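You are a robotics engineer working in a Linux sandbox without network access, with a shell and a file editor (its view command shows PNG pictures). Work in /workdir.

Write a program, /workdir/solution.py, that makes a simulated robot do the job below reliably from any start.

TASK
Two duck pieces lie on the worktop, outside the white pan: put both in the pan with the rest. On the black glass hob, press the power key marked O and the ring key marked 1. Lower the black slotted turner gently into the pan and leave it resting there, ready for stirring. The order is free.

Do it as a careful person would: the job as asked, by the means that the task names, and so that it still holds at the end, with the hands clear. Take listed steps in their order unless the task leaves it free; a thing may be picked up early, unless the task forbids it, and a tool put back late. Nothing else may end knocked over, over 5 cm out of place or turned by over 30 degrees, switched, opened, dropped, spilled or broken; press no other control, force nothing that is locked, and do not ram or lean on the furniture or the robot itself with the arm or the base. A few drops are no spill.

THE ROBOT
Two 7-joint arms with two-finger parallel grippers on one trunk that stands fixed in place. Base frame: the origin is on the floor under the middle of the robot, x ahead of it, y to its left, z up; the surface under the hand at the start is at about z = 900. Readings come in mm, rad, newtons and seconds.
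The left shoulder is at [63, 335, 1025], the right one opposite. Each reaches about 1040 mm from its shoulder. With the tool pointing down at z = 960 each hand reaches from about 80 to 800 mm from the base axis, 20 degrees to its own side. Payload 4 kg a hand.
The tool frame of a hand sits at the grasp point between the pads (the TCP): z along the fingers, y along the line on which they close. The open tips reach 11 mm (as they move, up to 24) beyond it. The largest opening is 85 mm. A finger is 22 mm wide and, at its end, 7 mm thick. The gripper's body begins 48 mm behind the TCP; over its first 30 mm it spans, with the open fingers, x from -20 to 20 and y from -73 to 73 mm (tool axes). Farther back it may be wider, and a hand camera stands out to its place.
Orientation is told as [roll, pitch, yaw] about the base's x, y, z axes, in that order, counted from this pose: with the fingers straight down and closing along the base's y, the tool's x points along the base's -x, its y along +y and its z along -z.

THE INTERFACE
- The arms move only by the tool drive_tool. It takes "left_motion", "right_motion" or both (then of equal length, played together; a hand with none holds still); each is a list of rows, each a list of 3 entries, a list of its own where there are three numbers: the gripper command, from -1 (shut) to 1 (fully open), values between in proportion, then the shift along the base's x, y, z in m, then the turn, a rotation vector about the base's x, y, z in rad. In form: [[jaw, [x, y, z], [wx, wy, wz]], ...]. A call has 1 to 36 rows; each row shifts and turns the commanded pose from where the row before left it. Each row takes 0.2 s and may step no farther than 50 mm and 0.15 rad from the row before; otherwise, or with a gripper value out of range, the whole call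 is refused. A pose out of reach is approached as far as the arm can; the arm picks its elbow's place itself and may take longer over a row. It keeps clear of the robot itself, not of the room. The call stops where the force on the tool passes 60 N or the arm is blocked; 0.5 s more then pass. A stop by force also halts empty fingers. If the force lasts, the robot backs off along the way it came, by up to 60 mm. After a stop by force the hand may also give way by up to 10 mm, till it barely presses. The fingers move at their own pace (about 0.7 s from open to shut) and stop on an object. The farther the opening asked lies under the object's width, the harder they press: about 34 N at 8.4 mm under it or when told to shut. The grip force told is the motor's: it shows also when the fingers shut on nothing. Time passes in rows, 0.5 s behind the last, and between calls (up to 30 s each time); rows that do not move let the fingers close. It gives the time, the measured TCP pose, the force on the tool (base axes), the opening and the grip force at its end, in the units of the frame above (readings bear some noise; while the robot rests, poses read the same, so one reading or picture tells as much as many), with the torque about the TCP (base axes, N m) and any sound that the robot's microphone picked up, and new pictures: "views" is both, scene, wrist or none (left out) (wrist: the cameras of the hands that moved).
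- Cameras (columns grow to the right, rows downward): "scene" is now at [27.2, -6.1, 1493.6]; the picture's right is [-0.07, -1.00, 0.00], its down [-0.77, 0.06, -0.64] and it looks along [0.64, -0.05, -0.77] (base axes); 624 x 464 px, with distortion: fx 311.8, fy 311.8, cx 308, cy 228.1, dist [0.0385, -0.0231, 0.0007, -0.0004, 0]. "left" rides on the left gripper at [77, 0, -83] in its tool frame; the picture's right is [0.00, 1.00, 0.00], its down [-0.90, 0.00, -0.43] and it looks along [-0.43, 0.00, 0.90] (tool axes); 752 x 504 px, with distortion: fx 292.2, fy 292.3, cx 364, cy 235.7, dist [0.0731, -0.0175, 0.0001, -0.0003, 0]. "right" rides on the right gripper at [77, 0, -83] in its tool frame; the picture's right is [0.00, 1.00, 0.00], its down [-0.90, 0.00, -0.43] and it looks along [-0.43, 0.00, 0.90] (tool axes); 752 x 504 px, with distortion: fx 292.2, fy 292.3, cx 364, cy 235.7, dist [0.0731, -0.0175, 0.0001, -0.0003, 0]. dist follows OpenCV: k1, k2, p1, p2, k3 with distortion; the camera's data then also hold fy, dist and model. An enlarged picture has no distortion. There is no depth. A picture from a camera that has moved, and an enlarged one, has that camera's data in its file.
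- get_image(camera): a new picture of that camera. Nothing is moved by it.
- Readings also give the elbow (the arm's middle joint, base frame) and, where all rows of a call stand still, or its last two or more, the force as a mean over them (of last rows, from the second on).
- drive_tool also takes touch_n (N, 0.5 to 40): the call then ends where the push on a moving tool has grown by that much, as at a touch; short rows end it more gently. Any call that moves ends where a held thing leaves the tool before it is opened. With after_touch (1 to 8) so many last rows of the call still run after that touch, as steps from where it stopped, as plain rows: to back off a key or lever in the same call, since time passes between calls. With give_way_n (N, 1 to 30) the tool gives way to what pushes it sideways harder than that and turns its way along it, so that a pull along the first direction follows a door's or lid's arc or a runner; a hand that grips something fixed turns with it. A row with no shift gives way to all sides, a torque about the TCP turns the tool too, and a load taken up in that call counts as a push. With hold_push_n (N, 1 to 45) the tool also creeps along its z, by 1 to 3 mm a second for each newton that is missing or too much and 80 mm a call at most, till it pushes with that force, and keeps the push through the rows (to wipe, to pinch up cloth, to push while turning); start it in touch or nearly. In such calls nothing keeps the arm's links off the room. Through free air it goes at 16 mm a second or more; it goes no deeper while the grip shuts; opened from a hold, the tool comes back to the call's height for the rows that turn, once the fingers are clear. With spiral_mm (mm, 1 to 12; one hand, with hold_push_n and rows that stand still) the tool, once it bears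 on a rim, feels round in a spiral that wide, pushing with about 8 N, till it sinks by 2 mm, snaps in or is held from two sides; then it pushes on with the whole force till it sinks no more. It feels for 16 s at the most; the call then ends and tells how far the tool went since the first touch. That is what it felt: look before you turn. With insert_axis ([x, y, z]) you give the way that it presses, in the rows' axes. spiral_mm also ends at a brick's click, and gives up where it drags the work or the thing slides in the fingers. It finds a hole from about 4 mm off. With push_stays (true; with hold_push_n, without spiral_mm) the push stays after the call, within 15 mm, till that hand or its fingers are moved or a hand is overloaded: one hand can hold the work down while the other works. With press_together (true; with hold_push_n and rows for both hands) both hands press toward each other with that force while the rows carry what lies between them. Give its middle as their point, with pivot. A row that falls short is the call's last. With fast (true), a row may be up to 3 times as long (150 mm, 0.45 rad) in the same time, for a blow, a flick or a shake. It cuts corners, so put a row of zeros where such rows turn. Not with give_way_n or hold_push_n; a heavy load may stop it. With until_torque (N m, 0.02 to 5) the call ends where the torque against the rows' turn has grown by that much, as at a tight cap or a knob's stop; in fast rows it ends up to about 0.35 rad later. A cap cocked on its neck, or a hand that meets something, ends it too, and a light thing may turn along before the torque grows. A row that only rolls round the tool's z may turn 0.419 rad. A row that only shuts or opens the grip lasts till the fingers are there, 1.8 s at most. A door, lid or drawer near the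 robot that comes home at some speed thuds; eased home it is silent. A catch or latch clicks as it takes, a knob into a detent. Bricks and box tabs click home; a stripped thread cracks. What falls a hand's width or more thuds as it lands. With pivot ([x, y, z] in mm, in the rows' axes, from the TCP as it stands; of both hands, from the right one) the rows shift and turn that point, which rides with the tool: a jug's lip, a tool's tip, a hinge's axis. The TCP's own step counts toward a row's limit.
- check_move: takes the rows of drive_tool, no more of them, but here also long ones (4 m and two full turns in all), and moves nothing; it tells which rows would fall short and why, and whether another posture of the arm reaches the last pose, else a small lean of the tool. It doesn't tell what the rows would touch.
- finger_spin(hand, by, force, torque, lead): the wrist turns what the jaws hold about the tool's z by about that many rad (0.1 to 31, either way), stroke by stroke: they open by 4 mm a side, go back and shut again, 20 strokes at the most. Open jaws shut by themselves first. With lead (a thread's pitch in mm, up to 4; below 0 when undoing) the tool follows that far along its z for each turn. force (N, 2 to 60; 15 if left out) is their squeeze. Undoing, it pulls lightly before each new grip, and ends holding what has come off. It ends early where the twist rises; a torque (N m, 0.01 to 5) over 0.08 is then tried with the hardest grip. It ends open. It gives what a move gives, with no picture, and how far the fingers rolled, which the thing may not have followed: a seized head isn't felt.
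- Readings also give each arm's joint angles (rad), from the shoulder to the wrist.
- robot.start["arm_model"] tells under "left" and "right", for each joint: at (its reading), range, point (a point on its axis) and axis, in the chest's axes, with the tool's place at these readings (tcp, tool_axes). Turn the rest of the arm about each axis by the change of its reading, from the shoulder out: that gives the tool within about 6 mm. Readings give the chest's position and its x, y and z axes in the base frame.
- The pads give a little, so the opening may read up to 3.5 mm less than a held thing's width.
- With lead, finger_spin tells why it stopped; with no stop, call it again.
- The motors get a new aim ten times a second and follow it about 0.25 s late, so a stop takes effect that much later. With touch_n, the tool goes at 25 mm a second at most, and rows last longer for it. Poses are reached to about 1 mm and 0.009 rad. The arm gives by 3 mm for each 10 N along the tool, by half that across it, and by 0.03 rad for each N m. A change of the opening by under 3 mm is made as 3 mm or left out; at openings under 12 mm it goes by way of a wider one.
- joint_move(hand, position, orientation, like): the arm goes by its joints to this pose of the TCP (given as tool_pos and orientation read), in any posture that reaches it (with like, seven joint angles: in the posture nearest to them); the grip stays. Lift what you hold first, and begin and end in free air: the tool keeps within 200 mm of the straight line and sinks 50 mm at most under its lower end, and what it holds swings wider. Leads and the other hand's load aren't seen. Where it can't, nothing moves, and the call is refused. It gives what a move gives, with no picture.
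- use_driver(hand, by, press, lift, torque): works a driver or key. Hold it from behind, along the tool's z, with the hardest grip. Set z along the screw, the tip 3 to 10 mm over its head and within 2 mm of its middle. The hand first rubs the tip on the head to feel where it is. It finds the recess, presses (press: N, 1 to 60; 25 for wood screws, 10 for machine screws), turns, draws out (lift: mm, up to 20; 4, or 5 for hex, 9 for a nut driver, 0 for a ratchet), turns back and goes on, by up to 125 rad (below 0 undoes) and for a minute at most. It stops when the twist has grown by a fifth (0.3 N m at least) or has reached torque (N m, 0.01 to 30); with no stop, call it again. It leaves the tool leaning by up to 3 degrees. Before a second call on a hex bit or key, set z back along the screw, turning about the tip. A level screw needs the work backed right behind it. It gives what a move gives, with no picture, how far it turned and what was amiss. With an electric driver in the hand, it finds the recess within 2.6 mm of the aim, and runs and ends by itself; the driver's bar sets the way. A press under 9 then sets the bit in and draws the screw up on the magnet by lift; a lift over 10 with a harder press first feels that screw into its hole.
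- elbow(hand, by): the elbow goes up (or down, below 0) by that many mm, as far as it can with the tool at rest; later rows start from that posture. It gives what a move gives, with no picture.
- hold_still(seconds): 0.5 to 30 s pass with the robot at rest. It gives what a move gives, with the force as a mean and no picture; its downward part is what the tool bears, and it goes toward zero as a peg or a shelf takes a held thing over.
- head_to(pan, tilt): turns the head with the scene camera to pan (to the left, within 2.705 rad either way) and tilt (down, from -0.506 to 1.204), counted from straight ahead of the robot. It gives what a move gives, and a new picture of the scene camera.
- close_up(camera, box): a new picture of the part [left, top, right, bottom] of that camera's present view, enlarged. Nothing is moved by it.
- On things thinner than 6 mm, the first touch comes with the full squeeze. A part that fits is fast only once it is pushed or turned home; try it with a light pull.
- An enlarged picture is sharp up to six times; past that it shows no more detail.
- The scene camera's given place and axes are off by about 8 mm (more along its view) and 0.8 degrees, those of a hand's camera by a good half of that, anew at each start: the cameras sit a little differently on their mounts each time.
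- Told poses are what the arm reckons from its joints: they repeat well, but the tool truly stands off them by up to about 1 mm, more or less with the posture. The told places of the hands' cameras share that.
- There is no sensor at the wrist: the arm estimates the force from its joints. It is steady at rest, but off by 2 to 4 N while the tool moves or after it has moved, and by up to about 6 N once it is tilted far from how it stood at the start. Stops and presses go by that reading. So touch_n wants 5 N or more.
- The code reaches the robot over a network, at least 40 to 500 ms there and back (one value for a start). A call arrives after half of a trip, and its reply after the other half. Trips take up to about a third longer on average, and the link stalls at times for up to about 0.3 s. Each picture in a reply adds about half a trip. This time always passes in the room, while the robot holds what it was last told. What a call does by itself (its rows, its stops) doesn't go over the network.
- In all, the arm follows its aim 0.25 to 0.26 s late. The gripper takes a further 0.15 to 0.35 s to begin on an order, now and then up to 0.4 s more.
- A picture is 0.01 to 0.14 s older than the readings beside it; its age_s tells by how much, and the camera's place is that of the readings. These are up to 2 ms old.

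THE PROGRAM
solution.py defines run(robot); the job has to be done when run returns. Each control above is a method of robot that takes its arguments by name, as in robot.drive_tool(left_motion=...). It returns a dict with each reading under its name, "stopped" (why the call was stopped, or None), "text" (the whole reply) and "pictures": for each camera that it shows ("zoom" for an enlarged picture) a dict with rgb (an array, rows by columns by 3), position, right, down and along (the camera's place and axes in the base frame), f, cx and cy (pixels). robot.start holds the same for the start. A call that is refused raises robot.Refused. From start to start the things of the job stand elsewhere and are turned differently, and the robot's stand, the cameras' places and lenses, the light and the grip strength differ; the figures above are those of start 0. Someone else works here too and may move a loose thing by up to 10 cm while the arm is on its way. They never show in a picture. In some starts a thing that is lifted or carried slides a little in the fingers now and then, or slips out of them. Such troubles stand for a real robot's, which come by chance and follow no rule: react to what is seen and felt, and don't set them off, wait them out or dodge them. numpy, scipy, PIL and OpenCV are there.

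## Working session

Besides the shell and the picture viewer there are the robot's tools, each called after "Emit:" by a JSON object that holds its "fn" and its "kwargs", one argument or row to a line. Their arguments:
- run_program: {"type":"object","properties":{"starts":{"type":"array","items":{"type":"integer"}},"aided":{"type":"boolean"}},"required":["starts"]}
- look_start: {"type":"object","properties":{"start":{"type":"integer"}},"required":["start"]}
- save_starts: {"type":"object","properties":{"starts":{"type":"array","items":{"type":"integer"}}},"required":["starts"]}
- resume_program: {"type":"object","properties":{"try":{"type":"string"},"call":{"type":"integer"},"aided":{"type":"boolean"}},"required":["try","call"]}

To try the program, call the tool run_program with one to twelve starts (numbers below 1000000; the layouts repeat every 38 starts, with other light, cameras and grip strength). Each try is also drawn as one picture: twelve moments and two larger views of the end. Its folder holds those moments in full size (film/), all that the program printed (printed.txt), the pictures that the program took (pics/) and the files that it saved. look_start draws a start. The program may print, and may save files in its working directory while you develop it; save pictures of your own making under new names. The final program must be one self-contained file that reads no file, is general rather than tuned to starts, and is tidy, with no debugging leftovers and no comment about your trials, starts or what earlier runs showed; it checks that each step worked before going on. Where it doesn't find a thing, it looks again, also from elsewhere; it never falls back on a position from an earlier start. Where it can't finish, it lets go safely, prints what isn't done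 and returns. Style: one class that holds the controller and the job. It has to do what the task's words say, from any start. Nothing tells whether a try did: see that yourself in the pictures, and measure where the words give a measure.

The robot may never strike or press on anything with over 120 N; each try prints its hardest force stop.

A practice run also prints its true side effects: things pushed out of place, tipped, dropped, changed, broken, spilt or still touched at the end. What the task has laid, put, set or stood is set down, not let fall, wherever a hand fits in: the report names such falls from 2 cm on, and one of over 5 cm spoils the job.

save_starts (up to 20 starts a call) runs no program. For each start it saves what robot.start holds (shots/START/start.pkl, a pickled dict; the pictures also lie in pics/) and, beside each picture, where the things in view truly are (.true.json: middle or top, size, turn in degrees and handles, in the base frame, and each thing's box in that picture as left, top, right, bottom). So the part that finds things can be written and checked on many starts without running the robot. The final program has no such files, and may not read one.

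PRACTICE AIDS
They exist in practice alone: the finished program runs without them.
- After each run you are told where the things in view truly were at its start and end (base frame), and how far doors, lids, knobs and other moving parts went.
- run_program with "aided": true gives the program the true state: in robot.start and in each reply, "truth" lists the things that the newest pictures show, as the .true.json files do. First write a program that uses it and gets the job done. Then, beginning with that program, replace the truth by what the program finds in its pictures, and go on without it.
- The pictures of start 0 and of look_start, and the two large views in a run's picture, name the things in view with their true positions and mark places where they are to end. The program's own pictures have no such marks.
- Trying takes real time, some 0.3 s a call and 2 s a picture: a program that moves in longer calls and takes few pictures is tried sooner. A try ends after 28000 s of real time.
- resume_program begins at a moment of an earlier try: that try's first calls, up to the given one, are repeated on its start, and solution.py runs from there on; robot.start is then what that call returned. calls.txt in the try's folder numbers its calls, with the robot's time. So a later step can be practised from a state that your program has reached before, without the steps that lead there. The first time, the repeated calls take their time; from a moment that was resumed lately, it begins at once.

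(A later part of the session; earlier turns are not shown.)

Emit:
{"fn": "run_program", "kwargs": {
  "starts": [76,78,79,81,82,84,85,87,88,90,91,93]
}}

```text
start 76: the program ran to its end; ended at 274 s after 131 calls; force stops 0; side effects: none; picture: runs/027_start76/film.png
truly, at the start (base frame, mm): duck piece middle [424.0, -65.0, 914.0], turned -74.0 degrees; shallow casserole pan middle [836.0, -158.0, 934.0], turned -90.0 degrees; duck piece middle [324.0, 19.0, 912.0], turned 102.0 degrees; hob power key middle [574.0, -40.0, 905.0], slid to -0.0 (shut 0.0, open 2.0); left zone key middle [574.0, -190.0, 905.0], slid to -0.0 (shut 0.0, open 2.0); slotted turner middle [733.0, 147.0, 916.0], turned 170.0 degrees; middle zone key middle [574.0, -245.0, 905.0], slid to -0.0 (shut 0.0, open 2.0); plus key middle [574.0, -125.0, 905.0], slid to -0.0 (shut 0.0, open 2.0); right zone key middle [574.0, -300.0, 905.0], slid to -0.0 (shut 0.0, open 2.0); minus key middle [574.0, -85.0, 905.0], slid to -0.0 (shut 0.0, open 2.0); duck piece middle [730.0, -183.0, 921.0], turned -90.0 degrees; duck piece middle [745.0, -238.0, 921.0], turned -90.0 degrees; duck piece middle [734.0, -93.0, 924.0], turned -90.0 degrees; duck piece middle [751.0, -154.0, 919.0], turned -90.0 degrees; spoon rest middle [693.0, -375.0, 915.0], turned -89.0 degrees; duck piece middle [755.0, -201.0, 923.0], turned -90.0 degrees
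truly, at the end (base frame, mm): duck piece middle [821.0, -179.0, 926.0], turned -142.0 degrees; shallow casserole pan middle [836.0, -158.0, 934.0], turned -90.0 degrees; duck piece middle [793.0, -205.0, 929.0], turned 122.0 degrees; hob power key middle [574.0, -40.0, 905.0], slid to -0.0 (shut 0.0, open 2.0); left zone key middle [574.0, -190.0, 905.0], slid to -0.0 (shut 0.0, open 2.0); slotted turner middle [786.0, -168.0, 955.0], turned 13.0 degrees; measuring jug middle [650.0, 665.0, 972.0], turned -102.0 degrees; steel mixing bowl middle [665.0, 350.0, 950.0], turned -90.0 degrees; wire skimmer middle [727.0, -612.0, 916.0], turned -114.0 degrees; whisk middle [700.0, 520.0, 927.0], turned 178.0 degrees; right zone key middle [574.0, -300.0, 905.0], slid to -0.0 (shut 0.0, open 2.0); spoon rest middle [693.0, -375.0, 915.0], turned -89.0 degrees; kettle switch middle [789.0, 680.0, 938.0], turned to 0.0 degrees (shut 0.0, open 14.0); middle zone key middle [574.0, -245.0, 905.0], slid to -0.0 (shut 0.0, open 2.0); top pan drawer unit pan drawer middle [589.0, -400.0, 776.0], slid to 0.0 (shut 0.0, open 635.0)
truly, parts that move: hob power key slides from 0 (shut) to 2 (open) mm: -0 at the start, -0 to 1.4 on the way, -0 at the end; left zone key slides from 0 (shut) to 2 (open) mm: -0 at the start, -0 to 1.5 on the way, -0 at the end; middle zone key slides from 0 (shut) to 2 (open) mm: -0 at the start, -0 to -0 on the way, -0 at the end; plus key slides from 0 (shut) to 2 (open) mm: -0 at the start, -0 to -0 on the way, -0 at the end; right zone key slides from 0 (shut) to 2 (open) mm: -0 at the start, -0 to -0 on the way, -0 at the end; minus key slides from 0 (shut) to 2 (open) mm: -0 at the start, -0 to -0 on the way, -0 at the end; kettle switch turns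 from 0 (shut) to 14 (open) degrees: 0 at the start, 0 to 0 on the way, 0 at the end; top pan drawer unit pan drawer slides from 0 (shut) to 635 (open) mm: 0 at the start, 0 to 0 on the way, 0 at the end
All done.

start 78: the program ran to its end; ended at 235 s after 117 calls; force stops 0; side effects: none; picture: runs/027_start78/film.png
truly, at the start (base frame, mm): duck piece middle [373.0, -64.0, 914.0], turned 92.0 degrees; shallow casserole pan middle [835.0, -108.0, 934.0], turned -90.0 degrees; duck piece middle [315.0, 53.0, 912.0], turned 174.0 degrees; hob power key middle [574.0, 10.0, 905.0], slid to -0.0 (shut 0.0, open 2.0); left zone key middle [574.0, -140.0, 905.0], slid to -0.0 (shut 0.0, open 2.0); slotted turner middle [576.0, 157.0, 916.0], turned 3.0 degrees; middle zone key middle [574.0, -195.0, 905.0], slid to -0.0 (shut 0.0, open 2.0); right zone key middle [574.0, -250.0, 905.0], slid to -0.0 (shut 0.0, open 2.0); plus key middle [574.0, -75.0, 905.0], slid to -0.0 (shut 0.0, open 2.0); minus key middle [574.0, -35.0, 905.0], slid to -0.0 (shut 0.0, open 2.0); duck piece middle [730.0, -134.0, 921.0], turned -90.0 degrees; spoon rest middle [693.0, -325.0, 915.0], turned -89.0 degrees; duck piece middle [745.0, -188.0, 921.0], turned -90.0 degrees; duck piece middle [755.0, -151.0, 923.0], turned -90.0 degrees; duck piece middle [751.0, -105.0, 919.0], turned -90.0 degrees; duck piece middle [734.0, -44.0, 924.0], turned -90.0 degrees
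truly, at the end (base frame, mm): shallow casserole pan middle [835.0, -108.0, 934.0], turned -90.0 degrees; duck piece middle [800.0, -114.0, 931.0], turned 29.0 degrees; hob power key middle [574.0, 10.0, 905.0], slid to -0.0 (shut 0.0, open 2.0); left zone key middle [574.0, -140.0, 905.0], slid to -0.0 (shut 0.0, open 2.0); slotted turner middle [788.0, -124.0, 955.0], turned 17.0 degrees; measuring jug middle [650.0, 715.0, 972.0], turned -102.0 degrees; steel mixing bowl middle [665.0, 400.0, 950.0], turned -90.0 degrees; whisk middle [700.0, 570.0, 927.0], turned 178.0 degrees; wire skimmer middle [726.0, -562.0, 916.0], turned -114.0 degrees; right zone key middle [574.0, -250.0, 905.0], slid to -0.0 (shut 0.0, open 2.0); spoon rest middle [693.0, -325.0, 915.0], turned -89.0 degrees; trivet middle [650.0, -850.0, 909.0], turned -90.0 degrees; kettle switch middle [789.0, 730.0, 938.0], turned to 0.0 degrees (shut 0.0, open 14.0)
truly, parts that move: hob power key slides from 0 (shut) to 2 (open) mm: -0 at the start, -0 to 1.5 on the way, -0 at the end; left zone key slides from 0 (shut) to 2 (open) mm: -0 at the start, -0 to 1.1 on the way, -0 at the end; middle zone key slides from 0 (shut) to 2 (open) mm: -0 at the start, -0 to -0 on the way, -0 at the end; right zone key slides from 0 (shut) to 2 (open) mm: -0 at the start, -0 to -0 on the way, -0 at the end; plus key slides from 0 (shut) to 2 (open) mm: -0 at the start, -0 to -0 on the way, -0 at the end; minus key slides from 0 (shut) to 2 (open) mm: -0 at the start, -0 to -0 on the way, -0 at the end; kettle switch turns from 0 (shut) to 14 (open) degrees: 0 at the start, 0 to 0 on the way, 0 at the end; top drawer unit drawer slides from 0 (shut) to 635 (open) mm: 0 at the start, 0 to 0 on the way, 0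 at the end
All done.

start 79: the program ran to its end; ended at 271 s after 128 calls; force stops 0; side effects: none; picture: runs/027_start79/film.png
truly, at the start (base frame, mm): duck piece middle [326.0, -200.0, 914.0], turned -34.0 degrees; shallow casserole pan middle [785.0, -158.0, 934.0], turned -90.0 degrees; duck piece middle [250.0, -244.0, 912.0], turned -105.0 degrees; hob power key middle [524.0, -40.0, 905.0], slid to -0.0 (shut 0.0, open 2.0); left zone key middle [524.0, -190.0, 905.0], slid to -0.0 (shut 0.0, open 2.0); slotted turner middle [658.0, 167.0, 916.0], turned -2.0 degrees; right zone key middle [524.0, -300.0, 905.0], slid to -0.0 (shut 0.0, open 2.0); middle zone key middle [524.0, -245.0, 905.0], slid to -0.0 (shut 0.0, open 2.0); minus key middle [524.0, -85.0, 905.0], slid to -0.0 (shut 0.0, open 2.0); plus key middle [524.0, -125.0, 905.0], slid to -0.0 (shut 0.0, open 2.0); duck piece middle [684.0, -94.0, 924.0], turned -90.0 degrees; duck piece middle [714.0, -55.0, 924.0], turned -90.0 degrees; duck piece middle [706.0, -91.0, 920.0], turned -90.0 degrees; spoon rest middle [643.0, -375.0, 915.0], turned -89.0 degrees; duck piece middle [721.0, -82.0, 920.0], turned -90.0 degrees; duck piece middle [745.0, -46.0, 925.0], turned -90.0 degrees
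truly, at the end (base frame, mm): duck piece middle [765.0, -188.0, 924.0], turned -144.0 degrees; shallow casserole pan middle [785.0, -158.0, 934.0], turned -90.0 degrees; duck piece middle [745.0, -155.0, 924.0], turned -105.0 degrees; hob power key middle [524.0, -40.0, 905.0], slid to -0.0 (shut 0.0, open 2.0); left zone key middle [524.0, -190.0, 905.0], slid to -0.0 (shut 0.0, open 2.0); slotted turner middle [740.0, -169.0, 954.0], turned 13.0 degrees; measuring jug middle [600.0, 665.0, 972.0], turned -102.0 degrees; wire skimmer middle [676.0, -612.0, 916.0], turned -114.0 degrees; whisk middle [650.0, 520.0, 927.0], turned 178.0 degrees; steel mixing bowl middle [615.0, 350.0, 950.0], turned -90.0 degrees; spoon rest middle [643.0, -375.0, 915.0], turned -89.0 degrees; right zone key middle [524.0, -300.0, 905.0], slid to -0.0 (shut 0.0, open 2.0); kettle switch middle [739.0, 680.0, 938.0], turned to 0.0 degrees (shut 0.0, open 14.0); kettle lid middle [842.0, 639.0, 1115.0], turned to -0.0 degrees (shut 0.0, open 82.0); middle zone key middle [524.0, -245.0, 905.0], slid to -0.0 (shut 0.0, open 2.0); kettle middle [820.0, 621.0, 1014.0], turned -140.0 degrees
truly, parts that move: hob power key slides from 0 (shut) to 2 (open) mm: -0 at the start, -0 to 1.4 on the way, -0 at the end; left zone key slides from 0 (shut) to 2 (open) mm: -0 at the start, -0 to 1.5 on the way, -0 at the end; right zone key slides from 0 (shut) to 2 (open) mm: -0 at the start, -0 to -0 on the way, -0 at the end; middle zone key slides from 0 (shut) to 2 (open) mm: -0 at the start, -0 to -0 on the way, -0 at the end; minus key slides from 0 (shut) to 2 (open) mm: -0 at the start, -0 to -0 on the way, -0 at the end; plus key slides from 0 (shut) to 2 (open) mm: -0 at the start,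 -0 to -0 on the way, -0 at the end; top pan drawer unit pan drawer slides from 0 (shut) to 635 (open) mm: 0 at the start, 0 to 0 on the way, 0 at the end; kettle switch turns from 0 (shut) to 14 (open) degrees: 0 at the start, 0 to 0 on the way, 0 at the end
Turner: the fingers shut at 0 mm
All done.

start 81: the program ran to its end; ended at 219 s after 110 calls; force stops 0; side effects: duck piece was let fall 4 cm into its place; picture: runs/027_start81/film.png
truly, at the start (base frame, mm): duck piece middle [432.0, -17.0, 914.0], turned -6.0 degrees; shallow casserole pan middle [835.0, -158.0, 934.0], turned -90.0 degrees; duck piece middle [509.0, -271.0, 912.0], turned -95.0 degrees; hob power key middle [574.0, -40.0, 905.0], slid to -0.0 (shut 0.0, open 2.0); left zone key middle [574.0, -190.0, 905.0], slid to -0.0 (shut 0.0, open 2.0); slotted turner middle [703.0, 103.0, 916.0], turned 1.0 degrees; minus key middle [574.0, -85.0, 905.0], slid to -0.0 (shut 0.0, open 2.0); plus key middle [574.0, -125.0, 905.0], slid to -0.0 (shut 0.0, open 2.0); duck piece middle [734.0, -94.0, 924.0], turned -90.0 degrees; duck piece middle [764.0, -55.0, 924.0], turned -90.0 degrees; duck piece middle [756.0, -91.0, 920.0], turned -90.0 degrees; middle zone key middle [574.0, -245.0, 905.0], slid to -0.0 (shut 0.0, open 2.0); steel mixing bowl middle [665.0, 350.0, 950.0], turned -90.0 degrees; duck piece middle [771.0, -82.0, 920.0], turned -90.0 degrees; duck piece middle [795.0, -46.0, 925.0], turned -90.0 degrees; duck piece middle [751.0, -155.0, 919.0], turned -90.0 degrees
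truly, at the end (base frame, mm): duck piece middle [815.0, -188.0, 924.0], turned 41.0 degrees; shallow casserole pan middle [835.0, -158.0, 934.0], turned -90.0 degrees; duck piece middle [841.0, -197.0, 924.0], turned -87.0 degrees; hob power key middle [574.0, -40.0, 905.0], slid to -0.0 (shut 0.0, open 2.0); left zone key middle [574.0, -190.0, 905.0], slid to -0.0 (shut 0.0, open 2.0); slotted turner middle [784.0, -168.0, 955.0], turned 12.0 degrees; measuring jug middle [650.0, 665.0, 972.0], turned -102.0 degrees; steel mixing bowl middle [665.0, 350.0, 950.0], turned -90.0 degrees; wire skimmer middle [726.0, -612.0, 916.0], turned -114.0 degrees; whisk middle [700.0, 520.0, 927.0], turned 178.0 degrees; right zone key middle [574.0, -300.0, 905.0], slid to -0.0 (shut 0.0, open 2.0); spoon rest middle [693.0, -375.0, 915.0], turned -89.0 degrees; kettle switch middle [789.0, 680.0, 938.0], turned to 0.0 degrees (shut 0.0, open 14.0); middle zone key middle [574.0, -245.0, 905.0], slid to -0.0 (shut 0.0, open 2.0); top pan drawer unit pan drawer middle [589.0, -400.0, 776.0], slid to 0.0 (shut 0.0, open 635.0)
truly, parts that move: hob power key slides from 0 (shut) to 2 (open) mm: -0 at the start, -0 to 1.5 on the way, -0 at the end; left zone key slides from 0 (shut) to 2 (open) mm: -0 at the start, -0 to 1.4 on the way, -0 at the end; minus key slides from 0 (shut) to 2 (open) mm: -0 at the start, -0 to -0 on the way, -0 at the end; plus key slides from 0 (shut) to 2 (open) mm: -0 at the start, -0 to -0 on the way, -0 at the end; middle zone key slides from 0 (shut) to 2 (open) mm: -0 at the start, -0 to -0 on the way, -0 at the end; kettle switch turns from 0 (shut) to 14 (open) degrees: 0 at the start, 0 to 0 on the way, 0 at the end; right zone key slides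 from 0 (shut) to 2 (open) mm: -0 at the start, -0 to -0 on the way, -0 at the end; top pan drawer unit pan drawer slides from 0 (shut) to 635 (open) mm: 0 at the start, 0 to 0 on the way, 0 at the end
Duck piece: it slipped out of the fingers
All done.

start 82: the program ran to its end; ended at 279 s after 129 calls; force stops 0; side effects: none; picture: runs/027_start82/film.png
truly, at the start (base frame, mm): duck piece middle [275.0, -142.0, 914.0], turned -114.0 degrees; shallow casserole pan middle [785.0, -158.0, 934.0], turned -90.0 degrees; duck piece middle [302.0, 122.0, 912.0], turned -102.0 degrees; hob power key middle [524.0, -40.0, 905.0], slid to -0.0 (shut 0.0, open 2.0); left zone key middle [524.0, -190.0, 905.0], slid to -0.0 (shut 0.0, open 2.0); slotted turner middle [665.0, 96.0, 916.0], turned -7.0 degrees; minus key middle [524.0, -85.0, 905.0], slid to -0.0 (shut 0.0, open 2.0); right zone key middle [524.0, -300.0, 905.0], slid to -0.0 (shut 0.0, open 2.0); middle zone key middle [524.0, -245.0, 905.0], slid to -0.0 (shut 0.0, open 2.0); plus key middle [524.0, -125.0, 905.0], slid to -0.0 (shut 0.0, open 2.0); steel mixing bowl middle [615.0, 350.0, 950.0], turned -90.0 degrees; spoon rest middle [643.0, -375.0, 915.0], turned -89.0 degrees; duck piece middle [684.0, -94.0, 924.0], turned -90.0 degrees; duck piece middle [680.0, -184.0, 921.0], turned -90.0 degrees; duck piece middle [695.0, -238.0, 921.0], turned -90.0 degrees; duck piece middle [714.0, -55.0, 924.0], turned -90.0 degrees
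truly, at the end (base frame, mm): duck piece middle [829.0, -191.0, 928.0], turned 76.0 degrees; shallow casserole pan middle [785.0, -158.0, 934.0], turned -90.0 degrees; duck piece middle [762.0, -187.0, 922.0], turned -107.0 degrees; hob power key middle [524.0, -40.0, 905.0], slid to -0.0 (shut 0.0, open 2.0); left zone key middle [524.0, -190.0, 905.0], slid to -0.0 (shut 0.0, open 2.0); slotted turner middle [738.0, -172.0, 955.0], turned 13.0 degrees; measuring jug middle [600.0, 665.0, 972.0], turned -102.0 degrees; wire skimmer middle [676.0, -612.0, 916.0], turned -114.0 degrees; whisk middle [650.0, 520.0, 927.0], turned 178.0 degrees; steel mixing bowl middle [615.0, 350.0, 950.0], turned -90.0 degrees; spoon rest middle [643.0, -375.0, 915.0], turned -89.0 degrees; right zone key middle [524.0, -300.0, 905.0], slid to -0.0 (shut 0.0, open 2.0); kettle switch middle [739.0, 680.0, 938.0], turned to 0.0 degrees (shut 0.0, open 14.0); kettle lid middle [842.0, 639.0, 1115.0], turned to -0.0 degrees (shut 0.0, open 82.0); middle zone key middle [524.0, -245.0, 905.0], slid to -0.0 (shut 0.0, open 2.0); kettle middle [820.0, 621.0, 1014.0], turned -140.0 degrees
truly, parts that move: hob power key slides from 0 (shut) to 2 (open) mm: -0 at the start, -0 to 1.4 on the way, -0 at the end; left zone key slides from 0 (shut) to 2 (open) mm: -0 at the start, -0 to 1.4 on the way, -0 at the end; minus key slides from 0 (shut) to 2 (open) mm: -0 at the start, -0 to -0 on the way, -0 at the end; right zone key slides from 0 (shut) to 2 (open) mm: -0 at the start, -0 to -0 on the way, -0 at the end; middle zone key slides from 0 (shut) to 2 (open) mm: -0 at the start, -0 to -0 on the way, -0 at the end; plus key slides from 0 (shut) to 2 (open) mm: -0 at the start, -0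 to -0 on the way, -0 at the end; kettle switch turns from 0 (shut) to 14 (open) degrees: 0 at the start, 0 to 0 on the way, 0 at the end; kettle lid turns from 0 (shut) to 82 (open) degrees: -0 at the start, -0 to -0 on the way, -0 at the end
Turner: a finger met something on the way down
All done.

start 84: the program ran to its end; ended at 246 s after 118 calls; force stops 0; side effects: none; picture: runs/027_start84/film.png
truly, at the start (base frame, mm): duck piece middle [303.0, -69.0, 914.0], turned 175.0 degrees; shallow casserole pan middle [785.0, -158.0, 934.0], turned -90.0 degrees; duck piece middle [466.0, 27.0, 912.0], turned -170.0 degrees; hob power key middle [524.0, -40.0, 905.0], slid to -0.0 (shut 0.0, open 2.0); left zone key middle [524.0, -190.0, 905.0], slid to -0.0 (shut 0.0, open 2.0); slotted turner middle [701.0, 119.0, 916.0], turned -1.0 degrees; middle zone key middle [524.0, -245.0, 905.0], slid to -0.0 (shut 0.0, open 2.0); plus key middle [524.0, -125.0, 905.0], slid to -0.0 (shut 0.0, open 2.0); right zone key middle [524.0, -300.0, 905.0], slid to -0.0 (shut 0.0, open 2.0); minus key middle [524.0, -85.0, 905.0], slid to -0.0 (shut 0.0, open 2.0); steel mixing bowl middle [615.0, 350.0, 950.0], turned -90.0 degrees
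truly, at the end (base frame, mm): duck piece middle [805.0, -191.0, 925.0], turned -132.0 degrees; shallow casserole pan middle [785.0, -158.0, 934.0], turned -90.0 degrees; duck piece middle [764.0, -190.0, 922.0], turned 100.0 degrees; hob power key middle [524.0, -40.0, 905.0], slid to -0.0 (shut 0.0, open 2.0); left zone key middle [524.0, -190.0, 905.0], slid to -0.0 (shut 0.0, open 2.0); slotted turner middle [743.0, -168.0, 954.0], turned 13.0 degrees; measuring jug middle [600.0, 665.0, 972.0], turned -102.0 degrees; wire skimmer middle [676.0, -612.0, 916.0], turned -114.0 degrees; whisk middle [650.0, 520.0, 927.0], turned 178.0 degrees; steel mixing bowl middle [615.0, 350.0, 950.0], turned -90.0 degrees; spoon rest middle [643.0, -375.0, 915.0], turned -89.0 degrees; right zone key middle [524.0, -300.0, 905.0], slid to -0.0 (shut 0.0, open 2.0); kettle switch middle [739.0, 680.0, 938.0], turned to 0.0 degrees (shut 0.0, open 14.0); kettle lid middle [842.0, 639.0, 1115.0], turned to -0.0 degrees (shut 0.0, open 82.0); middle zone key middle [524.0, -245.0, 905.0], slid to -0.0 (shut 0.0, open 2.0); kettle middle [820.0, 621.0, 1014.0], turned -140.0 degrees
truly, parts that move: hob power key slides from 0 (shut) to 2 (open) mm: -0 at the start, -0 to 1.4 on the way, -0 at the end; left zone key slides from 0 (shut) to 2 (open) mm: -0 at the start, -0 to 1.4 on the way, -0 at the end; middle zone key slides from 0 (shut) to 2 (open) mm: -0 at the start, -0 to -0 on the way, -0 at the end; plus key slides from 0 (shut) to 2 (open) mm: -0 at the start, -0 to -0 on the way, -0 at the end; right zone key slides from 0 (shut) to 2 (open) mm: -0 at the start, -0 to -0 on the way, -0 at the end; minus key slides from 0 (shut) to 2 (open) mm: -0 at the start, -0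 to -0 on the way, -0 at the end; kettle switch turns from 0 (shut) to 14 (open) degrees: 0 at the start, 0 to 0 on the way, 0 at the end; top pan drawer unit pan drawer slides from 0 (shut) to 635 (open) mm: 0 at the start, 0 to 0 on the way, 0 at the end
All done.

start 85: the program ran to its end; ended at 231 s after 117 calls; force stops 0; side effects: none; picture: runs/027_start85/film.png
truly, at the start (base frame, mm): duck piece middle [296.0, -130.0, 914.0], turned 124.0 degrees; shallow casserole pan middle [785.0, -158.0, 934.0], turned -90.0 degrees; duck piece middle [494.0, 16.0, 912.0], turned 72.0 degrees; hob power key middle [524.0, -40.0, 905.0], slid to -0.0 (shut 0.0, open 2.0); left zone key middle [524.0, -190.0, 905.0], slid to -0.0 (shut 0.0, open 2.0); slotted turner middle [640.0, 130.0, 916.0], turned 12.0 degrees; middle zone key middle [524.0, -245.0, 905.0], slid to -0.0 (shut 0.0, open 2.0); right zone key middle [524.0, -300.0, 905.0], slid to -0.0 (shut 0.0, open 2.0); plus key middle [524.0, -125.0, 905.0], slid to -0.0 (shut 0.0, open 2.0); minus key middle [524.0, -85.0, 905.0], slid to -0.0 (shut 0.0, open 2.0); spoon rest middle [643.0, -375.0, 915.0], turned -89.0 degrees; duck piece middle [680.0, -184.0, 921.0], turned -90.0 degrees; duck piece middle [695.0, -238.0, 921.0], turned -90.0 degrees; duck piece middle [705.0, -201.0, 923.0], turned -90.0 degrees; duck piece middle [719.0, -255.0, 924.0], turned -90.0 degrees; duck piece middle [701.0, -155.0, 919.0], turned -90.0 degrees
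truly, at the end (base frame, mm): duck piece middle [820.0, -189.0, 927.0], turned 42.0 degrees; shallow casserole pan middle [785.0, -158.0, 934.0], turned -90.0 degrees; duck piece middle [760.0, -189.0, 922.0], turned 92.0 degrees; hob power key middle [524.0, -40.0, 905.0], slid to -0.0 (shut 0.0, open 2.0); left zone key middle [524.0, -190.0, 905.0], slid to -0.0 (shut 0.0, open 2.0); slotted turner middle [739.0, -166.0, 955.0], turned 13.0 degrees; measuring jug middle [600.0, 665.0, 972.0], turned -102.0 degrees; wire skimmer middle [676.0, -612.0, 916.0], turned -114.0 degrees; whisk middle [650.0, 520.0, 927.0], turned 178.0 degrees; steel mixing bowl middle [615.0, 350.0, 950.0], turned -90.0 degrees; spoon rest middle [643.0, -375.0, 915.0], turned -89.0 degrees; right zone key middle [524.0, -300.0, 905.0], slid to -0.0 (shut 0.0, open 2.0); kettle switch middle [739.0, 680.0, 938.0], turned to 0.0 degrees (shut 0.0, open 14.0); kettle lid middle [842.0, 639.0, 1115.0], turned to -0.0 degrees (shut 0.0, open 82.0); middle zone key middle [524.0, -245.0, 905.0], slid to -0.0 (shut 0.0, open 2.0); kettle middle [820.0, 621.0, 1014.0], turned -140.0 degrees
truly, parts that move: hob power key slides from 0 (shut) to 2 (open) mm: -0 at the start, -0 to 1.5 on the way, -0 at the end; left zone key slides from 0 (shut) to 2 (open) mm: -0 at the start, -0 to 1.5 on the way, -0 at the end; middle zone key slides from 0 (shut) to 2 (open) mm: -0 at the start, -0 to -0 on the way, -0 at the end; right zone key slides from 0 (shut) to 2 (open) mm: -0 at the start, -0 to -0 on the way, -0 at the end; plus key slides from 0 (shut) to 2 (open) mm: -0 at the start, -0 to -0 on the way, -0 at the end; minus key slides from 0 (shut) to 2 (open) mm: -0 at the start, -0 to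 -0 on the way, -0 at the end; kettle switch turns from 0 (shut) to 14 (open) degrees: 0 at the start, 0 to 0 on the way, 0 at the end; top pan drawer unit pan drawer slides from 0 (shut) to 635 (open) mm: 0 at the start, 0 to 0 on the way, 0 at the end
All done.

start 87: the program ran to its end; ended at 280 s after 127 calls; force stops 0; side effects: none; picture: runs/027_start87/film.png
truly, at the start (base frame, mm): duck piece middle [437.0, 102.0, 914.0], turned 25.0 degrees; shallow casserole pan middle [785.0, -108.0, 934.0], turned -90.0 degrees; duck piece middle [460.0, -185.0, 912.0], turned -19.0 degrees; hob power key middle [524.0, 10.0, 905.0], slid to -0.0 (shut 0.0, open 2.0); left zone key middle [524.0, -140.0, 905.0], slid to -0.0 (shut 0.0, open 2.0); slotted turner middle [681.0, 224.0, 916.0], turned 178.0 degrees; minus key middle [524.0, -35.0, 905.0], slid to -0.0 (shut 0.0, open 2.0); plus key middle [524.0, -75.0, 905.0], slid to -0.0 (shut 0.0, open 2.0); middle zone key middle [524.0, -195.0, 905.0], slid to -0.0 (shut 0.0, open 2.0); right zone key middle [524.0, -250.0, 905.0], slid to -0.0 (shut 0.0, open 2.0); duck piece middle [684.0, -44.0, 924.0], turned -90.0 degrees; duck piece middle [714.0, -5.0, 924.0], turned -90.0 degrees; duck piece middle [706.0, -41.0, 920.0], turned -90.0 degrees; duck piece middle [680.0, -134.0, 921.0], turned -90.0 degrees; duck piece middle [721.0, -32.0, 920.0], turned -90.0 degrees; duck piece middle [695.0, -188.0, 921.0], turned -90.0 degrees
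truly, at the end (base frame, mm): duck piece middle [765.0, -147.0, 924.0], turned 38.0 degrees; shallow casserole pan middle [785.0, -108.0, 934.0], turned -90.0 degrees; duck piece middle [757.0, -117.0, 924.0], turned 38.0 degrees; hob power key middle [524.0, 10.0, 905.0], slid to -0.0 (shut 0.0, open 2.0); left zone key middle [524.0, -140.0, 905.0], slid to -0.0 (shut 0.0, open 2.0); slotted turner middle [744.0, -120.0, 954.0], turned 17.0 degrees; measuring jug middle [600.0, 715.0, 972.0], turned -102.0 degrees; steel mixing bowl middle [615.0, 400.0, 950.0], turned -90.0 degrees; wire skimmer middle [676.0, -562.0, 916.0], turned -114.0 degrees; whisk middle [650.0, 570.0, 927.0], turned 178.0 degrees; spoon rest middle [643.0, -325.0, 915.0], turned -89.0 degrees; kettle switch middle [739.0, 730.0, 938.0], turned to 0.0 degrees (shut 0.0, open 14.0); right zone key middle [524.0, -250.0, 905.0], slid to -0.0 (shut 0.0, open 2.0); trivet middle [600.0, -850.0, 909.0], turned -90.0 degrees; kettle lid middle [842.0, 689.0, 1115.0], turned to -0.0 degrees (shut 0.0, open 82.0); kettle middle [820.0, 671.0, 1014.0], turned -140.0 degrees
truly, parts that move: hob power key slides from 0 (shut) to 2 (open) mm: -0 at the start, -0 to 1 on the way, -0 at the end; left zone key slides from 0 (shut) to 2 (open) mm: -0 at the start, -0 to 1.4 on the way, -0 at the end; minus key slides from 0 (shut) to 2 (open) mm: -0 at the start, -0 to -0 on the way, -0 at the end; plus key slides from 0 (shut) to 2 (open) mm: -0 at the start, -0 to -0 on the way, -0 at the end; middle zone key slides from 0 (shut) to 2 (open) mm: -0 at the start, -0 to -0 on the way, -0 at the end; right zone key slides from 0 (shut) to 2 (open) mm: -0 at the start, -0 to -0 on the way, -0 at the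 end; kettle switch turns from 0 (shut) to 14 (open) degrees: 0 at the start, 0 to 0 on the way, 0 at the end; kettle lid turns from 0 (shut) to 82 (open) degrees: -0 at the start, -0 to -0 on the way, -0 at the end
All done.

start 88: the program ran to its end; ended at 231 s after 115 calls; force stops 0; side effects: none; picture: runs/027_start88/film.png
truly, at the start (base frame, mm): duck piece middle [332.0, -29.0, 914.0], turned 45.0 degrees; shallow casserole pan middle [785.0, -208.0, 934.0], turned -90.0 degrees; duck piece middle [263.0, -159.0, 912.0], turned 159.0 degrees; hob power key middle [524.0, -90.0, 905.0], slid to -0.0 (shut 0.0, open 2.0); left zone key middle [524.0, -240.0, 905.0], slid to -0.0 (shut 0.0, open 2.0); slotted turner middle [572.0, 113.0, 916.0], turned 7.0 degrees; middle zone key middle [524.0, -295.0, 905.0], slid to -0.0 (shut 0.0, open 2.0); minus key middle [524.0, -135.0, 905.0], slid to -0.0 (shut 0.0, open 2.0); right zone key middle [524.0, -350.0, 905.0], slid to -0.0 (shut 0.0, open 2.0); plus key middle [524.0, -175.0, 905.0], slid to -0.0 (shut 0.0, open 2.0); steel mixing bowl middle [615.0, 300.0, 950.0], turned -90.0 degrees; duck piece middle [684.0, -144.0, 924.0], turned -90.0 degrees; spoon rest middle [643.0, -425.0, 915.0], turned -89.0 degrees; duck piece middle [713.0, -105.0, 924.0], turned -90.0 degrees; duck piece middle [680.0, -234.0, 921.0], turned -90.0 degrees; duck piece middle [695.0, -288.0, 921.0], turned -90.0 degrees
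truly, at the end (base frame, mm): duck piece middle [747.0, -229.0, 923.0], turned 28.0 degrees; shallow casserole pan middle [785.0, -208.0, 934.0], turned -90.0 degrees; duck piece middle [801.0, -248.0, 924.0], turned 178.0 degrees; hob power key middle [524.0, -90.0, 905.0], slid to -0.0 (shut 0.0, open 2.0); left zone key middle [524.0, -240.0, 905.0], slid to -0.0 (shut 0.0, open 2.0); slotted turner middle [735.0, -216.0, 955.0], turned 10.0 degrees; measuring jug middle [600.0, 615.0, 972.0], turned -102.0 degrees; right zone key middle [524.0, -350.0, 905.0], slid to -0.0 (shut 0.0, open 2.0); wire skimmer middle [676.0, -662.0, 916.0], turned -114.0 degrees; spoon rest middle [643.0, -425.0, 915.0], turned -89.0 degrees; whisk middle [650.0, 470.0, 927.0], turned 178.0 degrees; kettle switch middle [739.0, 630.0, 938.0], turned to 0.0 degrees (shut 0.0, open 14.0); steel mixing bowl middle [615.0, 300.0, 950.0], turned -90.0 degrees; middle zone key middle [524.0, -295.0, 905.0], slid to -0.0 (shut 0.0, open 2.0); kettle lid middle [842.0, 589.0, 1115.0], turned to -0.0 degrees (shut 0.0, open 82.0); top pan drawer unit pan drawer middle [539.0, -450.0, 776.0], slid to 0.0 (shut 0.0, open 635.0)
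truly, parts that move: hob power key slides from 0 (shut) to 2 (open) mm: -0 at the start, -0 to 1.3 on the way, -0 at the end; left zone key slides from 0 (shut) to 2 (open) mm: -0 at the start, -0 to 1.5 on the way, -0 at the end; middle zone key slides from 0 (shut) to 2 (open) mm: -0 at the start, -0 to -0 on the way, -0 at the end; minus key slides from 0 (shut) to 2 (open) mm: -0 at the start, -0 to -0 on the way, -0 at the end; right zone key slides from 0 (shut) to 2 (open) mm: -0 at the start, -0 to -0 on the way, -0 at the end; plus key slides from 0 (shut) to 2 (open) mm: -0 at the start, -0 to -0 on the way, -0 at the end; kettle switch turns from 0 (shut) to 14 (open) degrees: 0 at the start, 0 to 0 on the way, 0 at the end; kettle lid turns from 0 (shut) to 82 (open) degrees: -0 at the start, -0 to -0 on the way, -0 at the end
All done.

start 90: the program ran to its end; ended at 293 s after 136 calls; force stops 0; side effects: duck was dropped, not set down; duck piece was let fall 7 cm into its place; picture: runs/027_start90/film.png
truly, at the start (base frame, mm): duck piece middle [267.0, 287.0, 914.0], turned 146.0 degrees; shallow casserole pan middle [785.0, -108.0, 934.0], turned -90.0 degrees; duck piece middle [473.0, -237.0, 912.0], turned 66.0 degrees; hob power key middle [524.0, 10.0, 905.0], slid to -0.0 (shut 0.0, open 2.0); left zone key middle [524.0, -140.0, 905.0], slid to -0.0 (shut 0.0, open 2.0); slotted turner middle [703.0, 202.0, 916.0], turned 179.0 degrees; minus key middle [524.0, -35.0, 905.0], slid to -0.0 (shut 0.0, open 2.0); middle zone key middle [524.0, -195.0, 905.0], slid to -0.0 (shut 0.0, open 2.0); plus key middle [524.0, -75.0, 905.0], slid to -0.0 (shut 0.0, open 2.0); right zone key middle [524.0,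 -250.0, 905.0], slid to -0.0 (shut 0.0, open 2.0); steel mixing bowl middle [615.0, 400.0, 950.0], turned -90.0 degrees; duck piece middle [684.0, -44.0, 924.0], turned -90.0 degrees; duck piece middle [714.0, -5.0, 924.0], turned -90.0 degrees
truly, at the end (base frame, mm): duck piece middle [784.0, -151.0, 925.0], turned 8.0 degrees; shallow casserole pan middle [785.0, -108.0, 934.0], turned -90.0 degrees; duck piece middle [703.0, -132.0, 935.0], turned -107.0 degrees; hob power key middle [524.0, 10.0, 905.0], slid to -0.0 (shut 0.0, open 2.0); left zone key middle [524.0, -140.0, 905.0], slid to -0.0 (shut 0.0, open 2.0); slotted turner middle [738.0, -119.0, 955.0], turned 17.0 degrees; measuring jug middle [600.0, 715.0, 972.0], turned -102.0 degrees; steel mixing bowl middle [615.0, 400.0, 950.0], turned -90.0 degrees; whisk middle [650.0, 570.0, 927.0], turned 178.0 degrees; wire skimmer middle [676.0, -562.0, 916.0], turned -114.0 degrees; spoon rest middle [643.0, -325.0, 915.0], turned -89.0 degrees; kettle switch middle [739.0, 730.0, 938.0], turned to 0.0 degrees (shut 0.0, open 14.0); trivet middle [600.0, -850.0, 909.0], turned -90.0 degrees; right zone key middle [524.0, -250.0, 905.0], slid to -0.0 (shut 0.0, open 2.0); kettle lid middle [842.0, 689.0, 1115.0], turned to -0.0 degrees (shut 0.0, open 82.0); kettle middle [820.0, 671.0, 1014.0], turned -140.0 degrees
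truly, parts that move: hob power key slides from 0 (shut) to 2 (open) mm: -0 at the start, -0 to 1.2 on the way, -0 at the end; left zone key slides from 0 (shut) to 2 (open) mm: -0 at the start, -0 to 1.2 on the way, -0 at the end; minus key slides from 0 (shut) to 2 (open) mm: -0 at the start, -0 to -0 on the way, -0 at the end; middle zone key slides from 0 (shut) to 2 (open) mm: -0 at the start, -0 to -0 on the way, -0 at the end; plus key slides from 0 (shut) to 2 (open) mm: -0 at the start, -0 to -0 on the way, -0 at the end; right zone key slides from 0 (shut) to 2 (open) mm: -0 at the start, -0 to -0 on the way, -0 at the end; kettle switch turns from 0 (shut) to 14 (open) degrees: 0 at the start, 0 to 0 on the way, 0 at the end; kettle lid turns from 0 (shut) to 82 (open) degrees: -0 at the start, -0 to -0 on the way, -0 at the end
Duck piece: it slipped out of the fingers
All done.

start 91: the program ran to its end; ended at 254 s after 129 calls; force stops 0; side effects: none; picture: runs/027_start91/film.png
truly, at the start (base frame, mm): duck piece middle [291.0, -22.0, 914.0], turned 65.0 degrees; shallow casserole pan middle [785.0, -208.0, 934.0], turned -90.0 degrees; duck piece middle [441.0, -302.0, 912.0], turned -108.0 degrees; hob power key middle [524.0, -90.0, 905.0], slid to -0.0 (shut 0.0, open 2.0); left zone key middle [524.0, -240.0, 905.0], slid to -0.0 (shut 0.0, open 2.0); slotted turner middle [658.0, 117.0, 916.0], turned -2.0 degrees; minus key middle [524.0, -135.0, 905.0], slid to -0.0 (shut 0.0, open 2.0); middle zone key middle [524.0, -295.0, 905.0], slid to -0.0 (shut 0.0, open 2.0); right zone key middle [524.0, -350.0, 905.0], slid to -0.0 (shut 0.0, open 2.0); steel mixing bowl middle [615.0, 300.0, 950.0], turned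 -90.0 degrees; plus key middle [524.0, -175.0, 905.0], slid to -0.0 (shut 0.0, open 2.0); top drawer unit drawer middle [540.0, 250.0, 777.0], slid to 0.0 (shut 0.0, open 635.0)
truly, at the end (base frame, mm): duck piece middle [820.0, -228.0, 928.0], turned 83.0 degrees; shallow casserole pan middle [785.0, -208.0, 934.0], turned -90.0 degrees; duck piece middle [760.0, -238.0, 922.0], turned -126.0 degrees; hob power key middle [524.0, -90.0, 905.0], slid to -0.0 (shut 0.0, open 2.0); left zone key middle [524.0, -240.0, 905.0], slid to -0.0 (shut 0.0, open 2.0); slotted turner middle [739.0, -208.0, 957.0], turned 11.0 degrees; measuring jug middle [600.0, 615.0, 972.0], turned -102.0 degrees; right zone key middle [524.0, -350.0, 905.0], slid to -0.0 (shut 0.0, open 2.0); wire skimmer middle [676.0, -662.0, 916.0], turned -114.0 degrees; whisk middle [650.0, 470.0, 927.0], turned 178.0 degrees; spoon rest middle [643.0, -425.0, 915.0], turned -89.0 degrees; kettle switch middle [739.0, 630.0, 938.0], turned to 0.0 degrees (shut 0.0, open 14.0); steel mixing bowl middle [615.0, 300.0, 950.0], turned -90.0 degrees; middle zone key middle [524.0, -295.0, 905.0], slid to -0.0 (shut 0.0, open 2.0); kettle lid middle [842.0, 589.0, 1115.0], turned to -0.0 degrees (shut 0.0, open 82.0); top pan drawer unit pan drawer middle [539.0, -450.0, 776.0], slid to 0.0 (shut 0.0, open 635.0)
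truly, parts that move: hob power key slides from 0 (shut) to 2 (open) mm: -0 at the start, -0 to 1.4 on the way, -0 at the end; left zone key slides from 0 (shut) to 2 (open) mm: -0 at the start, -0 to 1.4 on the way, -0 at the end; minus key slides from 0 (shut) to 2 (open) mm: -0 at the start, -0 to -0 on the way, -0 at the end; middle zone key slides from 0 (shut) to 2 (open) mm: -0 at the start, -0 to -0 on the way, -0 at the end; right zone key slides from 0 (shut) to 2 (open) mm: -0 at the start, -0 to -0 on the way, -0 at the end; plus key slides from 0 (shut) to 2 (open) mm: -0 at the start, -0 to -0 on the way, -0 at the end; top drawer unit drawer slides from 0 (shut) to 635 (open) mm: 0 at the start, 0 to 0 on the way, 0 at the end; kettle switch turns from 0 (shut) to 14 (open) degrees: 0 at the start, 0 to 0 on the way, 0 at the end
Duck piece: it slipped out of the fingers
All done.

start 93: the program ran to its end; ended at 221 s after 117 calls; force stops 0; side effects: none; picture: runs/027_start93/film.png
truly, at the start (base frame, mm): duck piece middle [446.0, 172.0, 914.0], turned 165.0 degrees; shallow casserole pan middle [785.0, -108.0, 934.0], turned -90.0 degrees; duck piece middle [396.0, -3.0, 912.0], turned -103.0 degrees; hob power key middle [524.0, 10.0, 905.0], slid to -0.0 (shut 0.0, open 2.0); left zone key middle [524.0, -140.0, 905.0], slid to -0.0 (shut 0.0, open 2.0); slotted turner middle [658.0, 217.0, 916.0], turned -2.0 degrees; middle zone key middle [524.0, -195.0, 905.0], slid to -0.0 (shut 0.0, open 2.0); plus key middle [524.0, -75.0, 905.0], slid to -0.0 (shut 0.0, open 2.0); right zone key middle [524.0, -250.0, 905.0], slid to -0.0 (shut 0.0, open 2.0); minus key middle [524.0, -35.0, 905.0], slid to -0.0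 (shut 0.0, open 2.0); steel mixing bowl middle [615.0, 400.0, 950.0], turned -90.0 degrees
truly, at the end (base frame, mm): duck piece middle [810.0, -146.0, 926.0], turned 45.0 degrees; shallow casserole pan middle [785.0, -108.0, 934.0], turned -90.0 degrees; duck piece middle [766.0, -130.0, 923.0], turned -91.0 degrees; hob power key middle [524.0, 10.0, 905.0], slid to -0.0 (shut 0.0, open 2.0); left zone key middle [524.0, -140.0, 905.0], slid to -0.0 (shut 0.0, open 2.0); slotted turner middle [740.0, -124.0, 955.0], turned 17.0 degrees; measuring jug middle [600.0, 715.0, 972.0], turned -102.0 degrees; steel mixing bowl middle [615.0, 400.0, 950.0], turned -90.0 degrees; whisk middle [650.0, 570.0, 927.0], turned 178.0 degrees; wire skimmer middle [676.0, -562.0, 916.0], turned -114.0 degrees; spoon rest middle [643.0, -325.0, 915.0], turned -89.0 degrees; kettle switch middle [739.0, 730.0, 938.0], turned to 0.0 degrees (shut 0.0, open 14.0); trivet middle [600.0, -850.0, 909.0], turned -90.0 degrees; right zone key middle [524.0, -250.0, 905.0], slid to -0.0 (shut 0.0, open 2.0); kettle lid middle [842.0, 689.0, 1115.0], turned to -0.0 degrees (shut 0.0, open 82.0); kettle middle [820.0, 671.0, 1014.0], turned -140.0 degrees
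truly, parts that move: hob power key slides from 0 (shut) to 2 (open) mm: -0 at the start, -0 to 1.4 on the way, -0 at the end; left zone key slides from 0 (shut) to 2 (open) mm: -0 at the start, -0 to 1.4 on the way, -0 at the end; middle zone key slides from 0 (shut) to 2 (open) mm: -0 at the start, -0 to -0 on the way, -0 at the end; plus key slides from 0 (shut) to 2 (open) mm: -0 at the start, -0 to -0 on the way, -0 at the end; right zone key slides from 0 (shut) to 2 (open) mm: -0 at the start, -0 to -0 on the way, -0 at the end; minus key slides from 0 (shut) to 2 (open) mm: -0 at the start, -0 to -0 on the way, -0 at the end; kettle switch turns from 0 (shut) to 14 (open) degrees: 0 at the start, 0 to 0 on the way, 0 at the end; kettle lid turns from 0 (shut) to 82 (open) degrees: -0 at the start, -0 to -0 on the way, -0 at the end
All done.
```

```bash
cd /workdir && ls && ls runs | tail -20 && diff solution.py dev/main.py && wc -l solution.py
```

```text
dev
pics
runs
shots
solution.py
start0
025_start86
025_start89
025_start92
026_start80
026_start83
026_start86
026_start89
026_start92
027_start76
027_start78
027_start79
027_start81
027_start82
027_start84
027_start85
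027_start87
027_start88
027_start90
027_start91
027_start93
977 solution.py
```

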